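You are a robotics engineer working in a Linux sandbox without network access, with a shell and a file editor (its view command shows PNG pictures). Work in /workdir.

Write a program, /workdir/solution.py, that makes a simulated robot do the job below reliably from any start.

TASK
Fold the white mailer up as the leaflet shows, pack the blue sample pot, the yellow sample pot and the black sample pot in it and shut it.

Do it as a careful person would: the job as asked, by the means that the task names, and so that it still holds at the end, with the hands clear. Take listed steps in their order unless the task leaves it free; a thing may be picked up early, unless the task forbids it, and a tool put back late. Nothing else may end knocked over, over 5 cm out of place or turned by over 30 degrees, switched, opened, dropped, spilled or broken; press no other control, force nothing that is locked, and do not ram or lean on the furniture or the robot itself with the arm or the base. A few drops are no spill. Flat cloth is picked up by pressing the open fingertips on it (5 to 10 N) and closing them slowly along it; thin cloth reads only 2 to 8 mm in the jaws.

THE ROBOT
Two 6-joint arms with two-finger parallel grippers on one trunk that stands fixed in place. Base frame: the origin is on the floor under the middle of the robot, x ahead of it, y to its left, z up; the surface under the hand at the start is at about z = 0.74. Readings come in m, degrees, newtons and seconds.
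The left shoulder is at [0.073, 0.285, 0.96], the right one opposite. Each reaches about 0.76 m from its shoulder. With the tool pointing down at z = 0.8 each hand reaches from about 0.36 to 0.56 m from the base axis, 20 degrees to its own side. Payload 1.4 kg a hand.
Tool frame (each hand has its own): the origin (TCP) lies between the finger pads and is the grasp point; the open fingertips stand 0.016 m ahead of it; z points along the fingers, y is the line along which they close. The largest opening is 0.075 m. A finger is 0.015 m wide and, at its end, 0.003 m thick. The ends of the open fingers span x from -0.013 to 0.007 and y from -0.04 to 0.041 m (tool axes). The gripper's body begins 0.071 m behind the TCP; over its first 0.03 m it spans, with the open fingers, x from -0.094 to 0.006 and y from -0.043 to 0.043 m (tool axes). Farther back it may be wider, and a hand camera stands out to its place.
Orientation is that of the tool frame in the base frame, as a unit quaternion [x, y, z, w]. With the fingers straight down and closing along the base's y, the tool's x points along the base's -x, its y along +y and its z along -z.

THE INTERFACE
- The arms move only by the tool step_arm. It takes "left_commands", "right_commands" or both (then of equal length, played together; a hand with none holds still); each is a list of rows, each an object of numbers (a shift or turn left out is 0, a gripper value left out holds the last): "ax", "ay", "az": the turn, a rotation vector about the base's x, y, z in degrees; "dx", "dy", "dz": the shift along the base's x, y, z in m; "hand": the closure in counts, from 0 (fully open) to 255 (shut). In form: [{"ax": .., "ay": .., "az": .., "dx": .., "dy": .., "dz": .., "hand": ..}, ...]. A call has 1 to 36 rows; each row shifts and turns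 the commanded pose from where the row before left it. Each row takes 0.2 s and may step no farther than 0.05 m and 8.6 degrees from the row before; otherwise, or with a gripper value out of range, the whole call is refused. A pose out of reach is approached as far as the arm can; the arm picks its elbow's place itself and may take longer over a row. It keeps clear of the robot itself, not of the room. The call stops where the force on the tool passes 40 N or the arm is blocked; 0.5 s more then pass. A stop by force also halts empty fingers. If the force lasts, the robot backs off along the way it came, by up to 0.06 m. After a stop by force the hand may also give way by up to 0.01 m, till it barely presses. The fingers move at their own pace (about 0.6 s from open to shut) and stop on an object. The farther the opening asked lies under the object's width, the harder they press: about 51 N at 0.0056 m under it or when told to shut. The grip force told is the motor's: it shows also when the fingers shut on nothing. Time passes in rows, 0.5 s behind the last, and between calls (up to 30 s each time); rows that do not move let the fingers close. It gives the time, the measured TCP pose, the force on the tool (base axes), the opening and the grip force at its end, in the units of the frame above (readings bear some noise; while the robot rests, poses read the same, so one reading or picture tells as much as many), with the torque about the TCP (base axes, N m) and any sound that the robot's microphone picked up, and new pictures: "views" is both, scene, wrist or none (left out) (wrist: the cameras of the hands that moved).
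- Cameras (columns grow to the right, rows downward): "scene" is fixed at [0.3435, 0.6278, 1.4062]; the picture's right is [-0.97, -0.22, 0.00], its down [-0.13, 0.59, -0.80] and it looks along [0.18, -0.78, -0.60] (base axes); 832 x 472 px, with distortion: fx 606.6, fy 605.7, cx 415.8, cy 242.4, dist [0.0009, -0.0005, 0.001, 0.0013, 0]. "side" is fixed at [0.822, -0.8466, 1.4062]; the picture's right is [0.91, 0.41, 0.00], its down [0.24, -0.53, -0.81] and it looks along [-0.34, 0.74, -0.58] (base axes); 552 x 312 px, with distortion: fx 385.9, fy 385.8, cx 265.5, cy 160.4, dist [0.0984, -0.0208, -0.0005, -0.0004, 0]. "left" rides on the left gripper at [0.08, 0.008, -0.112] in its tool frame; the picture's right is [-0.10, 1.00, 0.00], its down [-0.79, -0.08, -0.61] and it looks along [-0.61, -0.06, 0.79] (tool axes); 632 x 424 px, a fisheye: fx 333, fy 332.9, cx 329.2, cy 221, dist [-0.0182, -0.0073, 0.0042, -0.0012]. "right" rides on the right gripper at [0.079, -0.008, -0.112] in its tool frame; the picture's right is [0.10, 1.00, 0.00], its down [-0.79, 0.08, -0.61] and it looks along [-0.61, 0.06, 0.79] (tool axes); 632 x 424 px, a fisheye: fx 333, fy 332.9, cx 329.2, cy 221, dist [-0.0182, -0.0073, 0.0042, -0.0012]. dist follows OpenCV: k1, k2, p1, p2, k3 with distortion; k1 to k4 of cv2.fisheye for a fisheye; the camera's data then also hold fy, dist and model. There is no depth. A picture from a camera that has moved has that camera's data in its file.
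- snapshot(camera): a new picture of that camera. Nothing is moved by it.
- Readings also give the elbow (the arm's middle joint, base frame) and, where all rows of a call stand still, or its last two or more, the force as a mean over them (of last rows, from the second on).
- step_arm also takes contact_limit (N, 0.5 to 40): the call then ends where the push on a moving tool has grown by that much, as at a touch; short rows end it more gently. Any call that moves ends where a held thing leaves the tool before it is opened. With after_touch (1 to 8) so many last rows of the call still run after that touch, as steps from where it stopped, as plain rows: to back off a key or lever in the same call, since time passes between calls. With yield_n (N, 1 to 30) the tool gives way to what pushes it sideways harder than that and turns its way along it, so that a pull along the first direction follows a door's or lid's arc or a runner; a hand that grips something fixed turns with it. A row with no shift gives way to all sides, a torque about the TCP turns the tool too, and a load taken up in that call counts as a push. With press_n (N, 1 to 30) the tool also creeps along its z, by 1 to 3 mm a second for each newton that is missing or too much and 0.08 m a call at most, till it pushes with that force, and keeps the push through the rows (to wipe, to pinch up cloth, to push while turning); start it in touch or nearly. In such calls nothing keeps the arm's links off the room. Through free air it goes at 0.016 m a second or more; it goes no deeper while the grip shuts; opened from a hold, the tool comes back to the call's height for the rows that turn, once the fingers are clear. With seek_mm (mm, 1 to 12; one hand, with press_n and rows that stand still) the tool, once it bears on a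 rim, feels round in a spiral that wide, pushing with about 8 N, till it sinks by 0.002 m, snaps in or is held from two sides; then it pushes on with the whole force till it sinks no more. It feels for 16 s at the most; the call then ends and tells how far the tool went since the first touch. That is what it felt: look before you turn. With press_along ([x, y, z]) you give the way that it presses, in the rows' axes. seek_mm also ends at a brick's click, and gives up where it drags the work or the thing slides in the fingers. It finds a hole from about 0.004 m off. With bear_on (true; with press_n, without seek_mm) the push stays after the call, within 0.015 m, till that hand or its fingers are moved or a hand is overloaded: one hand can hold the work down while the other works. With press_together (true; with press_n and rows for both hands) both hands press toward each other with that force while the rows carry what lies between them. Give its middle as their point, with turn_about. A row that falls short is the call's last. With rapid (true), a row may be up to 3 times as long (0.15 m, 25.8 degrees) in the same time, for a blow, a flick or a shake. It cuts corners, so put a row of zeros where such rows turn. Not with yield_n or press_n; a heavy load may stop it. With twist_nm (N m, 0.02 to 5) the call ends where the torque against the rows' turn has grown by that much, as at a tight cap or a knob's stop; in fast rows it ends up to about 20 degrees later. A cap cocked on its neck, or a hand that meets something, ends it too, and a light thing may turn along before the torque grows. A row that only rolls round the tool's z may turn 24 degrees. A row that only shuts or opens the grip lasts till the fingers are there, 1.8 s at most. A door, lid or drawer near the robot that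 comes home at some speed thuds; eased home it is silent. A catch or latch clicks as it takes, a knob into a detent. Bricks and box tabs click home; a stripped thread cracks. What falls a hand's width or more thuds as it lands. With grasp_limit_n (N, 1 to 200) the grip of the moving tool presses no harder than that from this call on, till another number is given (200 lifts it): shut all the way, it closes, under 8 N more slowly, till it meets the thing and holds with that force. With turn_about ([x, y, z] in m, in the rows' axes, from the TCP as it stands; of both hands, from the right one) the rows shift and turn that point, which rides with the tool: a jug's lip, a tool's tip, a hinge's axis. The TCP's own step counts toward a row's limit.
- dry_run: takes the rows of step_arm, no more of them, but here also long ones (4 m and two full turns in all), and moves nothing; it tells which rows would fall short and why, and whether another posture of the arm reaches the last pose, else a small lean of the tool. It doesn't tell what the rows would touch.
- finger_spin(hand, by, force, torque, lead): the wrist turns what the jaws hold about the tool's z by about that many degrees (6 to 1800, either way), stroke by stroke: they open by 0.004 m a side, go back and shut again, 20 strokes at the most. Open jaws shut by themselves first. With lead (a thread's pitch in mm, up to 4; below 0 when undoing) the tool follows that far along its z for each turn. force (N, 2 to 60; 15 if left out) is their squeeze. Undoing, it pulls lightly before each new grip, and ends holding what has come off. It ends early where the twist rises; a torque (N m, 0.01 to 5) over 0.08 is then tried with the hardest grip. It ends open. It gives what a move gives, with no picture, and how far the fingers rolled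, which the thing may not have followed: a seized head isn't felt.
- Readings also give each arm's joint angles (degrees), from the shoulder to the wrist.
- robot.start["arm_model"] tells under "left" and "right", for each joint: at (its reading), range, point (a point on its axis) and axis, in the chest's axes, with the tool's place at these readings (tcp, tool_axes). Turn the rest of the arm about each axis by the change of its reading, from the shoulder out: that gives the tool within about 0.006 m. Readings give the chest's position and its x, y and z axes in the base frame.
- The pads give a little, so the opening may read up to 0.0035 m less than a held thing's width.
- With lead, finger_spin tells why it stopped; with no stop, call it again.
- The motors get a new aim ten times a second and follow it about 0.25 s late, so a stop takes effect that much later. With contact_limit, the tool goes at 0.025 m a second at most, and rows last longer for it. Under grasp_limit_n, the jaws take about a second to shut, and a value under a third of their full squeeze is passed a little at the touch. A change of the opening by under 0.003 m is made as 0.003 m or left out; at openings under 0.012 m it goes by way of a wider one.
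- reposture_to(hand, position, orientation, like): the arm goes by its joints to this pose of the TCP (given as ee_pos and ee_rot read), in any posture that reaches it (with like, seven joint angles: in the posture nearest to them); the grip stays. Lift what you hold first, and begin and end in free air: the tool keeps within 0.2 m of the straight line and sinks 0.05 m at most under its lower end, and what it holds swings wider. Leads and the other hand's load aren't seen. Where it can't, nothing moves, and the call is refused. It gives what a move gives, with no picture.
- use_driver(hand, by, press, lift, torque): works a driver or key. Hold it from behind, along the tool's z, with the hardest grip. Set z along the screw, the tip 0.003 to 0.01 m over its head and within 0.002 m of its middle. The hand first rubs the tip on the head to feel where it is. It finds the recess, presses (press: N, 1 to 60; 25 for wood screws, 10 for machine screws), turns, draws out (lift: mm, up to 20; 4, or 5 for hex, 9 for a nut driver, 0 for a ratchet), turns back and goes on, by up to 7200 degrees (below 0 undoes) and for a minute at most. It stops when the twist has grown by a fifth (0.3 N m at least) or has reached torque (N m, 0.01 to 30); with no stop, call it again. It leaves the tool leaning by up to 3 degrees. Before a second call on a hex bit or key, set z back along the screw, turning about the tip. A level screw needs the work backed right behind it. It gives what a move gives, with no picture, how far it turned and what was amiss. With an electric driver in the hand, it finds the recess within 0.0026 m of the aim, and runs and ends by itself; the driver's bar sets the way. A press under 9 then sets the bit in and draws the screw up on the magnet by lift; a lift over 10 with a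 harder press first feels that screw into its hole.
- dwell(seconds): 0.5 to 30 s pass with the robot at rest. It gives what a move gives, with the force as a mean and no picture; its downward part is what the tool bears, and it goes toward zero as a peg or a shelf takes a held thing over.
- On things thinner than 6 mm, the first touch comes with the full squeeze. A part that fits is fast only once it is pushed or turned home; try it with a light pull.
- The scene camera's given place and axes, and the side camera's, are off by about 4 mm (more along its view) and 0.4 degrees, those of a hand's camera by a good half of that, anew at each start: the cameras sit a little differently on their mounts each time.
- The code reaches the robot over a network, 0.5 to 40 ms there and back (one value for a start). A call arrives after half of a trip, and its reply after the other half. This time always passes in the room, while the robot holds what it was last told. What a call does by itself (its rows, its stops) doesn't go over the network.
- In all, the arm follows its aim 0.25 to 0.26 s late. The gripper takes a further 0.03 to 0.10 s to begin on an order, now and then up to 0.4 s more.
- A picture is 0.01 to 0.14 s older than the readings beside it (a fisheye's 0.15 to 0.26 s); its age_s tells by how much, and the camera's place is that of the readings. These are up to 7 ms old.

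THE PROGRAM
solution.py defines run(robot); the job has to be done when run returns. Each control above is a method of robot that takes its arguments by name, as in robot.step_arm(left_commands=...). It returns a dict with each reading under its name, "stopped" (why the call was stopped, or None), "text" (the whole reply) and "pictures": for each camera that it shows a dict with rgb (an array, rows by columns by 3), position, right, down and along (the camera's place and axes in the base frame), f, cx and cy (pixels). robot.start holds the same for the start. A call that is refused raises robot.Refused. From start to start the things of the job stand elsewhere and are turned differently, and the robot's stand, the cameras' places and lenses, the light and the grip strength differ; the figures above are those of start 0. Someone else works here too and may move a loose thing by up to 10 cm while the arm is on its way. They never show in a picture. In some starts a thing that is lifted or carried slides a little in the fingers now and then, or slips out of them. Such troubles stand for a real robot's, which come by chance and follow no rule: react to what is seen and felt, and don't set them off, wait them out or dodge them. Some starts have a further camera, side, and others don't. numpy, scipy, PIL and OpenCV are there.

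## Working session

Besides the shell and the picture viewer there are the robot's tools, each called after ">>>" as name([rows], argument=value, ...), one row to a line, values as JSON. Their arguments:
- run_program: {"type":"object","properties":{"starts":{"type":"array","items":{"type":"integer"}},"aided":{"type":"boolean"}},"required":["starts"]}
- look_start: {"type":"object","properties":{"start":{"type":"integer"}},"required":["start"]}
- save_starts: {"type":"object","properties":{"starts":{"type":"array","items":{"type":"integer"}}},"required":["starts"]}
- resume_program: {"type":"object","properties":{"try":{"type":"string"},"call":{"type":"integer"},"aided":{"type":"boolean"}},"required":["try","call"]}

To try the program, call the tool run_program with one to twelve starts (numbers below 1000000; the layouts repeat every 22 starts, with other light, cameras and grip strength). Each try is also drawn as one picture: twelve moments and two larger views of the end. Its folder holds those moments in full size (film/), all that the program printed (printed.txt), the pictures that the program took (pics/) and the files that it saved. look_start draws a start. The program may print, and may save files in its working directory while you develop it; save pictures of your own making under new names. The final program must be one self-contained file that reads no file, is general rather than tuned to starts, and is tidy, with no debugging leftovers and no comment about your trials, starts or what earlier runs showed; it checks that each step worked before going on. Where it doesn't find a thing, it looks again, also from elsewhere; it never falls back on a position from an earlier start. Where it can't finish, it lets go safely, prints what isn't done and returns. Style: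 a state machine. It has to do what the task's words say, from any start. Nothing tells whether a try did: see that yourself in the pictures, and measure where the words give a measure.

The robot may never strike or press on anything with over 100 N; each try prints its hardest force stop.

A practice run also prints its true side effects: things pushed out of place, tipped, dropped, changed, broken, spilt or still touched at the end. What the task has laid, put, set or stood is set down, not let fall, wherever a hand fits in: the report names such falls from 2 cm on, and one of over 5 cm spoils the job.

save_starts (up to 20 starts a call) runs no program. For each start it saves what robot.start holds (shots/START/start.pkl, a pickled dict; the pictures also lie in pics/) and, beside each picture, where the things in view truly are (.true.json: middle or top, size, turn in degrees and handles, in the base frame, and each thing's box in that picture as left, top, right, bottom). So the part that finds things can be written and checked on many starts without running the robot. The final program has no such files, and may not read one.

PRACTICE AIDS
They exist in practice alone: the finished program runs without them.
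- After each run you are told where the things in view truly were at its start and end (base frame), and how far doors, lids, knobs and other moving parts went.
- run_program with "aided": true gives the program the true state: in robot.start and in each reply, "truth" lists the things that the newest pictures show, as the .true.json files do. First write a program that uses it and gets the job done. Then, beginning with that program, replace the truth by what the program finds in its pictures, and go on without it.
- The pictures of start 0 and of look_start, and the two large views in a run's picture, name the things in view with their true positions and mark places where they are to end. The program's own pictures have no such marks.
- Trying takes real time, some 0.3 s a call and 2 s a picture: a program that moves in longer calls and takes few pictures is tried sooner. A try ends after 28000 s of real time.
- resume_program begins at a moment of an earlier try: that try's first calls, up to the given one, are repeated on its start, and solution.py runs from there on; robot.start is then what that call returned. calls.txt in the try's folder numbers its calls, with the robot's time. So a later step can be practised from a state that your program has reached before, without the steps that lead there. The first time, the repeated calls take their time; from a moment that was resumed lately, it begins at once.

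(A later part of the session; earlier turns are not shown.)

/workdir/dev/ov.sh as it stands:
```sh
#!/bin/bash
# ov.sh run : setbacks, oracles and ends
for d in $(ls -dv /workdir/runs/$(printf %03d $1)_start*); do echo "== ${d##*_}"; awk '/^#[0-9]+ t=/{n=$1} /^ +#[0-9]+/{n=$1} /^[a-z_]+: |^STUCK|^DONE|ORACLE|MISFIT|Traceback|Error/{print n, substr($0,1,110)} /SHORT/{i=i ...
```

```bash
cd /workdir; dev/ov.sh 102 | grep -vE 'MISFIT (l 8[0-9]/91 )?(lW|rW|lfe|rfe)' | cut -c1-150
```

```text
== start56
#95 clear_pots: the yellow pot is not in the jaws
#504 DONE
== start66
    x5
#306   MISFIT low 46/26 
#325   MISFIT low 48/30 
#448 DONE
== start67
#313 latch_side: stopped in row 13 (right hand): the force on the tool passed its limit at 40 N (the readings are f
#324   MISFIT row 40/90 
#463 DONE
== start68
#512 DONE
== start69
#338   MISFIT bw 81/62 
#365 latch_side: the tabs did not click home
#382 raise_back_wall: the mailer was not found
    x7
#513 STUCK raise_back_wall it kept failing
== start70
#315   MISFIT row 43/28 
#449 DONE
== start71
#324   MISFIT row 45/24 
#344   MISFIT row 47/22 
#375 pack_pots: the blue pot is not in the jaws
#501 DONE
== start72
#486 DONE
== start73
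#203 raise_front_wall: the front wall does not stay up
    x4
#367   MISFIT row 45/25 
#382   MISFIT row 47/28 
#437 pack_pots: the black pot is not in the jaws
#539 DONE
== start74
    x3
#354   MISFIT low 44/31 
#488 DONE
== start75
#183   MISFIT pose[-4.9 -1.   0.6]
#192   MISFIT pose[-5.2 -0.7 -0.1]
#440 DONE
== start84
#328 latch_side: stopped in row 12 (left hand): the force on the tool passed its limit at 40 N (the readings are fr
#339   MISFIT low 48/90 
#481 DONE
```

```bash
cd /workdir && wc -l src/*.py && grep -n '== ' runs/102_start69/log.txt | head -60
```

```text
  249 src/p1_geometry.py
  264 src/p2_vision.py
  337 src/p3_robot.py
  975 src/p4_job.py
 1825 total
1:#0 t=0 real=0 == survey right
3:#2 t=2 real=7 == calibrate right
42:#71 t=102 real=140 == clear_pots right
52:#86 t=124 real=170 == clear_pots right
62:#101 t=143 real=194 == clear_pots right
72:#116 t=162 real=220 == clear_pots right
76:#124 t=166 real=231 == turn_blank right
85:#133 t=182 real=254 == turn_blank right
93:#142 t=196 real=277 == turn_blank right
102:#151 t=209 real=296 == turn_blank right
105:#154 t=211 real=300 == raise_front_wall left
142:#196 t=292 real=408 == face_mailer left
150:#204 t=310 real=433 == face_mailer left
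151:#204 t=310 real=433 == fold_back_ear left
180:#237 t=376 real=529 == fold_front_ear left
187:#244 t=402 real=584 == fold_front_ear left
190:#247 t=404 real=592 == crease_side_flap left
201:#257 t=422 real=626 == crease_side_flap left
204:#260 t=425 real=635 == shift_mailer left
208:#263 t=432 real=650 == fold_back_ear right
237:#296 t=500 real=763 == fold_front_ear right
244:#303 t=526 real=835 == fold_front_ear right
247:#306 t=528 real=846 == crease_side_flap right
258:#316 t=546 real=887 == crease_side_flap right
261:#319 t=549 real=895 == shift_mailer right
265:#322 t=555 real=906 == raise_back_wall left
277:#334 t=578 real=948 == roll_side left
287:#344 t=597 real=989 == latch_side left
318:#373 t=664 real=1092 == latch_side left
319:#373 t=664 real=1092 == roll_side left
320:#373 t=664 real=1092 == raise_back_wall left
333:#393 t=715 real=1169 == raise_back_wall left
346:#413 t=767 real=1242 == raise_back_wall left
359:#433 t=824 real=1323 == raise_back_wall left
372:#453 t=878 real=1403 == raise_back_wall left
385:#473 t=933 real=1484 == raise_back_wall left
398:#493 t=987 real=1561 == raise_back_wall left
```

```bash
cd /workdir && cat src/p4_job.py | sed -n 1,520p
```

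```text
# ---------------------------------------------------------------- places on the mailer

class Cut:
    """An upright plane across a hinge, with u outward from the origin and z up from the table.

    The jaws close along u. A hand leans outward by lean; finger is 1 for the outer fingertip,
    -1 for the inner one and 0 for the middle, with the fingers gap apart.
    """

    def __init__(self, box, origin, outward, heading, pitch=0):
        self.frame = box @ Frame((*origin, 0), rz(outward))
        self.heading, self.pitch = heading - outward, pitch

    def lever(self, finger, gap):
        return TIP + [0, np.sign(tool(self.heading)[0, 1]) * finger * gap / 2, 0]

    def way(self, point, lean, finger=0, gap=0, jaws=None, push=None, pitch=None):
        axes = ry(lean) @ tool(self.heading, self.pitch if pitch is None else pitch)
        push = None if push is None else (push[0], 0, push[1])
        return way(self.frame, (point[0], 0, point[1]), axes, jaws, push,
                   lever=self.lever(finger, gap))

    def locate(self, pose, finger=0, gap=0):
        return (self.frame.inv() @ pose @ self.lever(finger, gap))[::2]


def on_flap(angle, radius):
    """In a cut, the point of a flap at that radius from its hinge."""
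    return polar(angle, radius) + [0, CARD / 2]


def on_inner_wall(outer, top, inner, radius, below):
    """In a cut, a point of the inner wall, or below its outer face, for these hinge angles."""
    slope = outer + top + inner
    return (on_flap(outer, 63) + polar(outer + top, 6.9) + polar(slope, radius)
            + polar(slope - 90, below))


LID_HINGE = np.array([61.5, 0.0, 64.5])
UPRIGHT_LID = Mailer(Frame(), {'back wall': 90}).frames()['lid']


def lowered(box, angle):
    """The mailer's frame, turned along with a lid that is lowered from upright by the angle."""
    return box @ Frame(LID_HINGE - ry(-angle) @ LID_HINGE, ry(-angle))


def under(lid):
    """The mailer's frame below such a turned one."""
    return on_table(*(lid @ LID_HINGE - rz(lid.yaw) @ LID_HINGE)[:2], lid.yaw)


def astride_lid(lid, hand, x, y, gap, jaws=None, push=None, up=68, pitch=72):
    """A hand that comes from its side of the lid, with its front fingertip at x and y."""
    m = SIDE[hand]
    axes = tool(-90 * m, pitch)
    lever = TIP - [0, np.sign(axes[0, 1]) * gap / 2, 0]
    push = None if push is None else (push[0], m * push[1], 0)
    return way(lid, (x, m * y, LID_HINGE[2] + up), axes, jaws, push, lever=lever)


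def nearer_hand(point):
    return 'left' if point[1] > 0 else 'right'


def azimuth(hand, point):
    return np.degrees(np.arctan2(point[1] - 285 * SIDE[hand], point[0] - 70))


def stretch(points):
    """How far points on the table are from the nearer shoulder."""
    return np.hypot(points[..., 0] - 70, abs(points[..., 1]) - 285)


def span(pitch):
    """The stretch at which a hand with that pitch still takes a pot with ease."""
    return 468 + 4.1 * pitch


# ---------------------------------------------------------------- the job

GRASP = np.array([-5.5, 0.0, 6.0])  # where a pot's cap sits between the pads
CAP = 18.0  # the height of that point on a standing pot
TILT = 9  # at which a pot may be set down
EASY_ELBOW = 62  # a straighter arm is unsteady
FULL = 200  # no limit on the squeeze
SETTLE = 6  # seconds in which a held crease takes its set
MIDDLE = (55, 0, 0)  # of the flat blank
BERTHS = {'blue': (22, 29, 4, 42), 'yellow': (22, -29, -4, 42), 'black': (-20, 0, 0, 20)}

# For the right hand, mirrored for the left: x, y, height, heading, pitch and roll.
CALIBRATION = [(300, -190, 140, 60, -10, 0), (390, -70, 110, 40, 5, 0), (320, -40, 70, 90, 25, -15),
               (310, 0, 90, 10, 10, 20), (390, 10, 60, 115, 25, -15), (450, -30, 70, 60, 30, 0),
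               (500, -110, 60, 20, 25, -20), (510, -100, 90, 100, 10, -25),
               (410, -190, 55, 90, 20, 0), (350, -150, 100, 70, -15, 10),
               (410, -170, 60, 10, 15, 20), (440, -80, 60, 125, 15, -20),
               (350, -80, 70, -15, 0, 0)]

# For the left hand, mirrored for the right: x, y, heading and pitch.
OVERLOOKS = [(330, 260, 60, 12), (410, 330, 5, 28), (345, 300, -20, 5), (410, 250, -15, 28),
             (410, 380, 20, 28)]

# Places on the flat blank where a fingertip can press to slide it.
SPOTS = np.array([(x, m * y, 0) for m in (1, -1) for x, y in (
    (0, 60), (-35, 125), (35, 125), (0, 190), (-92, 55), (-92, 115), (93, 55), (93, 115),
    (150, 50), (215, 50), (195, 105), (268, 40))] + [(0, 0, 0), (93, 0, 0), (185, 0, 0)], float)


class Job:
    """A state machine: each state is a method that gives the name of the next state."""
    VISITS = 8

    def __init__(self, robot):
        self.bot = Bot(robot)
        self.state = 'survey'
        self.visits = Counter()
        self.mailer = self.table = self.carrying = None
        self.pots, self.lid_in, self.packed, self.latched = {}, {}, [], []
        self.first = self.hand = 'right'
        self.holding, self.rolled, self.fast = set(), set(), set()

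    def run(self):
        while self.state != 'done':
            self.visits[self.state, self.hand] += 1
            if self.visits[self.state, self.hand] > self.VISITS:
                raise Stuck('it kept failing')
            try:
                self.state = getattr(self, self.state)()
            except Setback as setback:
                print(f'{self.state}: {setback}')
                self.let_go()

    # ------------------------------------------------------------ looking

    @property
    def box(self):
        return on_table(*self.mailer.pose.p[:2], self.mailer.pose.yaw)

    @property
    def lid(self):
        return self.mailer.frames()['lid'] @ UPRIGHT_LID.inv()

    def angle(self, hinge):
        return self.mailer.angles[hinge]

    def expect(self, angles=None, pose=None):
        self.mailer = self.mailer.changed(pose, angles)

    def park(self, *hands):
        self.bot.both({hand: [way(WORLD, (330, 360 * SIDE[hand], 160), tool(0, 15), OPEN)]
                       for hand in hands}, step=45, turn=8.4)
        self.bot.check_in(hands)

    def overlook(self, x, y, heading, pitch):
        """Pictures of the whole table, with each hand over its side."""
        self.bot.both({hand: [way(WORLD, (x, m * y, 190), tool(m * heading, pitch), OPEN), PAUSE]
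                       for hand, m in SIDE.items()}, step=45, turn=8.4)
        return [self.bot.picture(camera) for camera in (*HANDS, 'scene')]

    def viewpoint(self, hand, place, higher=0):
        """A pose from which the hand's camera sees that place past the fingers."""
        heading = -60 * SIDE[hand]
        x, y = place[:2] - polar(heading, 170 + higher)
        return way(WORLD, (np.clip(x, 260, 430), y, 190 + higher), tool(heading, 28), OPEN)

    def fit(self, pictures, mailer, doubts):
        """How well the hands' pictures bear out the mailer that fits best, and that mailer."""
        loose = np.array([15, 15, 0.3, 0.003, 0.003, 0.15])
        if self.holding:
            loose[2:5] = 2, 0.03, 0.03
        slack = {name: 4.0 for name in set(HINGES) - self.fast if abs(mailer.angles[name]) > 5}
        slack |= dict.fromkeys(doubts, 8.0)
        mailer = refine(pictures, mailer, loose, slack, (16, 10, 6, 4, 2))[0]
        for hinge, (low, high) in doubts.items():
            mailer = scan(pictures, mailer, hinge, low, high)
        mailer = refine(pictures, mailer, loose, slack, (5, 4, 3, 2, 2))[0]
        return support(pictures[:2], mailer)[0], mailer

    def look(self, doubts=None, still=()):
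        """Finds the mailer anew; doubts gives the ranges of the hinges that may stand anyhow.

        Hands that hold the mailer or are named in still take their pictures where they are.
        """
        free = [hand for hand in HANDS if hand not in self.holding and hand not in still]
        expected = self.mailer.changed(self.box)
        for higher in (0, 40, 80):
            if free:
                self.bot.both({hand: [self.viewpoint(hand, self.box.p, higher), PAUSE]
                               for hand in free}, step=45, turn=8.4)
            pictures = [self.bot.picture(hand) for hand in HANDS]
            self.bot.check_in([*free, *still])
            share, mailer = self.fit(pictures, expected, doubts or {})
            if share < 0.63:
                more = pictures + [self.bot.picture('scene')]
                moved = search(more, expected, 120 + 2 * higher, 30 + 2 * higher, 10)
                share, mailer = max((share, mailer), self.fit(more, moved, doubts or {}),
                                    key=lambda fit: fit[0])
            if share > 0.52:
                self.mailer = mailer
                return pictures
        raise Setback('the mailer was not found')

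    def find_pots(self):
        """Finds the pots that are not packed yet, and the table with what else stands on it."""
        points = grid(150, 800, -650, 650, 2.5, POT_HEIGHT)
        inside = (abs(self.box.inv() @ points)[..., :2] < [70, 100]).all(-1)
        pictures = self.overlook(*OVERLOOKS[0])
        for pose in OVERLOOKS[1:]:
            pictures += self.overlook(*pose)
            table = self.table or Table(pictures, self.mailer, ())
            allowed = (table.value(table.inside, points) > 5) & (stretch(points) < 700) & ~inside
            found = {colour: find_pot(pictures, colour, points, 2.5, allowed)
                     for colour in POTS if colour not in self.packed}
            self.pots = {colour: place for colour, (place, score) in found.items() if score > 0.2}
            if all(score > 0.4 for _, score in found.values()):
                break
        if len(self.pots) < len(found):
            raise Setback('a pot was not found')
        self.table = self.table or Table(pictures, self.mailer, self.pots.values())

    # ------------------------------------------------------------ handling

    def release(self, hand, back=75):
        """Opens a hand where it is and draws it back along its fingers."""
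        pose = self.bot.pose(hand)
        self.bot.move(hand, Way(pose, min(self.bot.width(hand) + 26, OPEN)), PAUSE,
                      Way(pose @ Frame((0, 0, -back))), squeeze=FULL)
        self.holding.discard(hand)

    def let_go(self):
        """Frees both hands, one that steadies the mailer last, and takes them clear of it."""
        for hand in sorted(HANDS, key=lambda hand: hand in self.holding):
            for _ in range(2):
                try:
                    if hand == self.carrying:
                        self.carrying, pose = None, self.bot.pose(hand)
                        self.bot.move(hand, way(WORLD, (*(pose @ GRASP)[:2], CAP + CARD), pose.R,
                                                lever=GRASP), step=10)
                    self.release(hand, 60)
                    pose = self.bot.pose(hand)
                    self.bot.move(hand, Way(Frame((*pose.p[:2], max(pose.p[2], TABLE + 140)),
                                                  pose.R)))
                    self.park(hand)
                    self.bot.anchor(hand)
                    break
                except Setback as setback:
                    print(f'letting go: {setback}')
        self.holding.clear()

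    def grip_card(self, hand, what, squeeze=FULL, layers=1):
        if not 0.8 < self.bot.grip(hand, squeeze) < 4 * layers + 2:
            raise Setback(f'the {what} is not in the jaws')

    def bearing(self, hand, place, least):
        """A heading, and the lowest pitch from least on, at which a hand takes a pot with ease."""
        best, most = None, 20
        for pitch in range(least, 52, 3):
            for heading in azimuth(hand, place) + np.array([0, 30, -30, 60, -60]):
                target = way(WORLD, (*place, 50), tool(heading, pitch), lever=GRASP)
                bend = self.bot.elbow(hand, target)
                if bend > EASY_ELBOW:
                    return heading, pitch
                if bend > most:
                    best, most = (heading, pitch), bend
        if best is None:
            raise Setback('a pot is out of reach')
        return best

    def pick(self, hand, colour, least):
        """Takes a pot, after a look from just above it. Gives the hand's pitch."""
        place = self.pots.pop(colour)

        def grasp(height, back=0, steeper=0, opening=None, step=None):
            return way(WORLD, (*(place - polar(heading, back)), height),
                       tool(heading, pitch - steeper), opening, step=step, lever=GRASP)

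        for _ in range(4):
            heading, pitch = self.bearing(hand, place, least)
            # A pitched hand has its camera low, so it looks from higher up.
            height, steeper = 85 + 2 * max(pitch - 25, 0), max(pitch - 39, 0)
            self.bot.move(hand, grasp(height, 20 + 3 * steeper, steeper, OPEN), *[PAUSE] * 5,
                          squeeze=FULL)
            points = grid(*place[0] + [-130, 130], *place[1] + [-130, 130], 1.5, POT_HEIGHT)
            before, (place, score) = place, find_pot([self.bot.picture(hand)], colour, points, 1.5)
            if score < 0.2:
                raise Setback(f'the {colour} pot is not where it was seen')
            if np.linalg.norm(place - before) < 20:
                break
        self.bot.move(hand, grasp(55), grasp(CAP, step=12))
        if not 20 < self.bot.grip(hand, 25) < 47:
            raise Setback(f'the {colour} pot is not in the jaws')
        self.carrying = hand
        return pitch

    def carry(self, hand, *ways):
        self.bot.move(hand, *ways)
        if self.bot.width(hand) < 20:
            self.carrying = None
            raise Setback('the pot slipped out')

    def slide(self, path):
        """Slides the flat blank along a list of poses, as far as two fingertips can follow it."""
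        spots = np.array([pose @ SPOTS for pose in path])
        on_top = (self.table.value(self.table.inside, spots) > 20) & (spots[..., 0] > 300)
        left, right = (on_top & (spots[..., 1] * m > -100)
                       & (np.linalg.norm(spots[..., :2] - [70, 285 * m], axis=2) < 490)
                       for m in (1, -1))
        apart = spots[:, :, None, 1] - spots[:, None, :, 1] > 140
        lasts = np.cumprod(left[:, :, None] & right[:, None] & apart, 0).sum(0)
        spans = np.minimum(np.linalg.norm(SPOTS[:, None] - SPOTS, axis=2), 300)
        pair = np.unravel_index(np.argmax(lasts + spans / 400), lasts.shape)
        last = lasts[pair] - 1
        if last < 1:
            raise Stuck('the blank is out of reach')

        def touch(hand, k, height=0, push=None):
            place = spots[k, pair[HANDS.index(hand)], :2]
            axes = tool(-15 * SIDE[hand], np.interp(place[0], [300, 380], [3, 15]))
            return way(WORLD, (*place, CARD + height), axes, 0, push)

        def miss(hand, k):
            return (touch(hand, k).pose @ TIP - self.bot.pose(hand) @ TIP) * [1, 1, 0]

        down = (0, 0, -5)
        self.bot.both({hand: [touch(hand, 0, 60), touch(hand, 0, 11)] for hand in HANDS})
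        self.bot.both({hand: [touch(hand, 0), touch(hand, 0, 0, down)] for hand in HANDS}, step=5)
        start = {hand: miss(hand, 0) for hand in HANDS}
        self.bot.both({hand: [touch(hand, k, 0, down) for k in range(1, last + 1)]
                       for hand in HANDS})
        for _ in range(2):
            lag = {hand: miss(hand, last) - start[hand] for hand in HANDS}
            if max(map(np.linalg.norm, lag.values())) > 4:
                self.bot.both({hand: [Way(Frame(lag[hand]) @ self.bot.aim(hand))]
                               for hand in HANDS}, step=8)
        self.bot.both({hand: [Way(self.bot.pose(hand)), touch(hand, last, 15),
                              touch(hand, last, 70)] for hand in HANDS}, step=20)
        self.expect(pose=path[last])

    def prise(self, hand, cut, length, angle):
        """Pins a flat flap's hinge under one finger, hooks its edge with the other and rolls up."""
        edge = polar(angle, length)[0] + 4
        u, lean, down = max(edge - OPEN, -8), 4 if angle < 3 else 0, (0, -20)
        gap = edge - u
        self.bot.move(hand, cut.way((u, 75), 2, -1, gap, gap), cut.way((u, 13), 2, -1, gap))
        self.bot.move(hand, cut.way((u, CARD), lean, -1, gap),
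                      cut.way((u, CARD), lean, -1, gap, push=down), step=6)
        gap = self.bot.grip(hand, 12)
        pin = (cut.locate(self.bot.pose(hand), -1, gap)[0], CARD)
        for roll, turn, squeeze in ((15, 2.5, 7), (36, 5, 12)):
            pitch = roll / 3.6
            self.bot.move(hand, jaws(0), cut.way(pin, -roll, -1, gap, None, down, pitch),
                          turn=turn, squeeze=squeeze)
            gap = self.bot.width(hand)
            if gap < length - 7:
                break
        self.bot.move(hand, cut.way(pin, -roll, -1, gap, OPEN, down, pitch),
                      cut.way(pin, -0.7 * roll, -1, OPEN, None, (0, -10), pitch),
                      cut.way((pin[0], 8), -0.5 * roll, -1, OPEN, pitch=pitch),
                      cut.way((pin[0], 45), 0, -1, OPEN), PAUSE, squeeze=FULL)

    def bend(self, hand, cut, length, angle, to, rest, pitch, hold):
        """Takes a raised flap by its faces, bends it over and lets it spring back to rest."""
        cut.pitch, gap = pitch, 28
        lean = min(50, 90 - angle)
        along, across = polar(90 - lean), polar(180 - lean)
        edge = on_flap(angle, length) + polar(angle - 90, CARD / 2) - 2 * across
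        lowest = 4.5 + 5.5 * np.sin(np.radians(pitch)) * along[1]
        depth = min((edge[1] - lowest) / along[1], length - 20)
        self.bot.move(hand, cut.way(edge + 22 * along + [0, 15], lean, 1, gap, gap),
                      cut.way(edge + 12 * along, lean, 1, gap))
        self.bot.move(hand, cut.way(edge - depth * along, lean, 1, gap), step=8)
        self.bot.move(hand, *[
            cut.way(on_flap(angle + (90 - lean - angle) * share, length) - depth * along
                    + (1 - share) * across * gap / 2, lean, jaws=gap)
            for share, gap in ((0, 18), (0.15, 10), (0.4, 3), (0.7, 0), (1, 0), (1, 0))],
            squeeze=FULL)
        if self.bot.width(hand) < 0.8:
            raise Setback('the flap is not in the jaws')
        radius = length - depth
        for start, end, lag, press, more in ((90 - lean, 90, 5, 5, 0),
                                             (90, to, (to - 90) / 5, 7, 5)):
            self.bot.move(hand, *[
                cut.way(on_flap(a, radius), 90 - a - lag * share, push=(0, -press),
                        pitch=pitch + more)
                for share in np.linspace(0.2, 1, 5) for a in [start + (end - start) * share]],
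                turn=5)
        if hold:
            self.bot.wait(hold)
        self.bot.move(hand, *[cut.way(on_flap(a, radius), 90 - a)
                              for a in np.linspace(to, rest, 4)[1:]], jaws(24), PAUSE)
        clear = on_flap(rest, length + 25)
        self.bot.move(hand, cut.way(clear, 90 - rest), cut.way(clear + [0, 30], 0))

    def crease(self, hinge, hand, place, length, to, enough, pitch, hold):
        """Creases a flap that starts flat on the table, till it rests at enough degrees."""
        rest = (0.647 if hold else 0.57) * (to - 12)
        self.look({hinge: (0, 100)})
        for _ in range(7):
            angle, cut = self.angle(hinge), Cut(self.box, *place)
            if angle >= enough:
                return
            if angle < 17:
                self.prise(hand, cut, length, max(angle, 0))
                self.expect({hinge: angle + 10})
                self.look({hinge: (0, 45)}, still=[hand])
            else:
                self.park(OTHER[hand])
                self.bend(hand, cut, length, angle, to, rest, pitch, hold)
                self.expect({hinge: rest})
                self.look({hinge: (0, 110)})
        raise Setback(f'the {hinge} does not stay up')

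    def at_front_wall(self, box, hand, height, opening=None, push=None, step=None):
        m = SIDE[hand]
        return way(box, (-61.5, 62 * m, height), tool(-90 * m, 30), opening, push, step)

    def hold_front_wall(self, hand):
        if hand not in self.holding:
            self.bot.move(hand, self.at_front_wall(self.box, hand, 110, 34),
                          self.at_front_wall(self.box, hand, 38, step=15))
            self.grip_card(hand, 'front wall')
            self.holding.add(hand)

    def hold_side_wall(self, hand):
        """Holds the mailer down by a finished side."""
        def at(back=0, opening=None, push=None, step=None):
            x, z = np.array([25, 28]) + polar(132, back)
            return way(self.box, (x, 89.8 * SIDE[hand], z), tool(0, 42), opening, push, step)

        self.bot.move(hand, at(85, 35), at(step=15))
        self.grip_card(hand, 'side wall', 40, layers=3)
        self.holding.add(hand)
        self.bot.move(hand, at(push=(0, 0, -9)), step=10)

    def held_lid(self, hand):
        return self.bot.pose(hand) @ self.lid_in[hand]

    def grip_lid(self, hand):
        self.grip_card(hand, 'lid', layers=3)
        lid = self.held_lid(OTHER[hand]) if OTHER[hand] in self.holding else self.lid
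        self.lid_in[hand] = self.bot.pose(hand).inv() @ lid
        self.holding.add(hand)
        self.bot.relax(hand)

    def bend_wing(self, hand):
        """Takes a flat wing by its faces and bends it in, while the other hand holds the lid."""
        m, lid = SIDE[hand], self.held_lid(OTHER[hand])
        start = max(self.angle(hand + ' wing'), 0)

        def at(angle, radius=32, opening=None, step=None):
            x, y = np.array([61.5, 82]) + polar(90 + angle, radius)
            height = LID_HINGE[2] + 66 + (radius - 32) / np.tan(np.radians(66))
            return way(lid, (x, m * y, height), tool(m * (angle - 90), 66), opening, step=step)

        self.bot.move(hand, at(start, 100, 28), at(start, step=20))
        self.grip_card(hand, 'wing', 20)
        self.bot.move(hand, *[at(angle) for angle in np.linspace(start, 108, 9)[1:]], turn=6)
        self.bot.move(hand, at(91), at(73), at(56), jaws(24), PAUSE, at(56, 90), squeeze=FULL)

    def pinch_wings(self, lid, *hands):
        """Sweeps bent wings flat on the lid with a fingertip, and keeps hold of wing and lid."""
        def sweep(*stages, **options):
            self.bot.both({hand: [astride_lid(lid, hand, x, y, gap, gap * (gap > 4), (0, -push))
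                                  for x, y, gap, push in stages] + [PAUSE] for hand in hands},
                          **options)

        sweep((48, 168, 24, 0), (48, 165, 64, 0), (48, 122, 64, 0), squeeze=FULL)
        sweep((39, 105, 64, 0), (34, 92, 64, 0.8), (32, 82, 60, 2.2), (33, 71, 52, 3.2),
              (35, 60, 42, 4), (38, 52, 28, 4), (43, 48, 20, 3.5), (48, 46, 14, 2.5), step=7)
        sweep((57, 46, 4, 1.5), step=6, squeeze=10)
        for hand in hands:
            self.expect({hand + ' wing': 172})
            self.grip_lid(hand)

    def swing_lid(self, box, angle):
        """Turns the lid that the right hand holds about its hinge."""
        grip = self.lid_in['right'].inv()
        self.bot.move('right', *[Way(lowered(box, shut) @ grip)
                                 for shut in np.linspace(self.angle('lid'), angle, 7)[1:]], turn=4)
        self.expect({'lid': angle}, box)

    def leave_lid(self, hand, x=42.5, gap=26):
        """Opens a hand on the lid, with its front finger at x, and draws it out sideways."""
        lid = self.held_lid(hand)
        y = abs((lid.inv() @ self.bot.pose(hand) @ TIP)[1])
        self.bot.move(hand, astride_lid(lid, hand, x, y, gap, gap), PAUSE,
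                      astride_lid(lid, hand, x, 110, gap)._replace(step=12),
                      astride_lid(lid, hand, x, 150, gap, up=85, pitch=55), squeeze=FULL)
        self.holding.discard(hand)

    def workplace(self, y, x=380):
        return on_table(min(x, self.table.far - 315), y, 0)

    def sweep(self):
        """The poses by which the flat blank gets sideways, keeping short of what stands behind."""
        m = 1 if wrap(self.box.yaw) > 0 else -1
        goal = on_table(min(400, self.table.far - 255), -90 * m, 90 * m)
        path = [self.box.toward(goal, share, MIDDLE) for share in np.linspace(0, 1, 11)]
        limit = max(self.table.far - 20, (self.box @ OUTLINE)[:, 0].max())
        return [Frame((min(limit - (pose @ OUTLINE)[:, 0].max(), 0), 0, 0)) @ pose for pose in path]

    def out_of_the_way(self, points, colour, margin=0):
        """Where a pot is clear of the blank and the hands at work, and within reach for packing."""
        x, y = points[..., 0] - margin, abs(points[..., 1]) - margin
        clear = (x > 370) & (y > np.interp(x, [460, 480, 530, 560], [405, 345, 345, 300]))
        for pose in self.sweep():
            flat = pose.inv() @ points
            clear &= ~np.any([within(panel, flat, 40 + margin) for panel in PANELS.values()], 0)
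        return clear & (stretch(points) < span(BERTHS[colour][3]) - margin)

    # ------------------------------------------------------------ states

    def survey(self):
        """Finds the flat blank."""
        self.park(*HANDS)
        pictures = [self.bot.picture('scene')]
        for pose in [None] + OVERLOOKS:
            pictures += self.overlook(*pose) if pose else []
            mailer = search(pictures, Mailer(on_table(440, 30, 0)), 256, 180, 16)
            self.mailer = refine(pictures, mailer, [30, 30, 0.1, 0.001, 0.001, 0.2], {},
```

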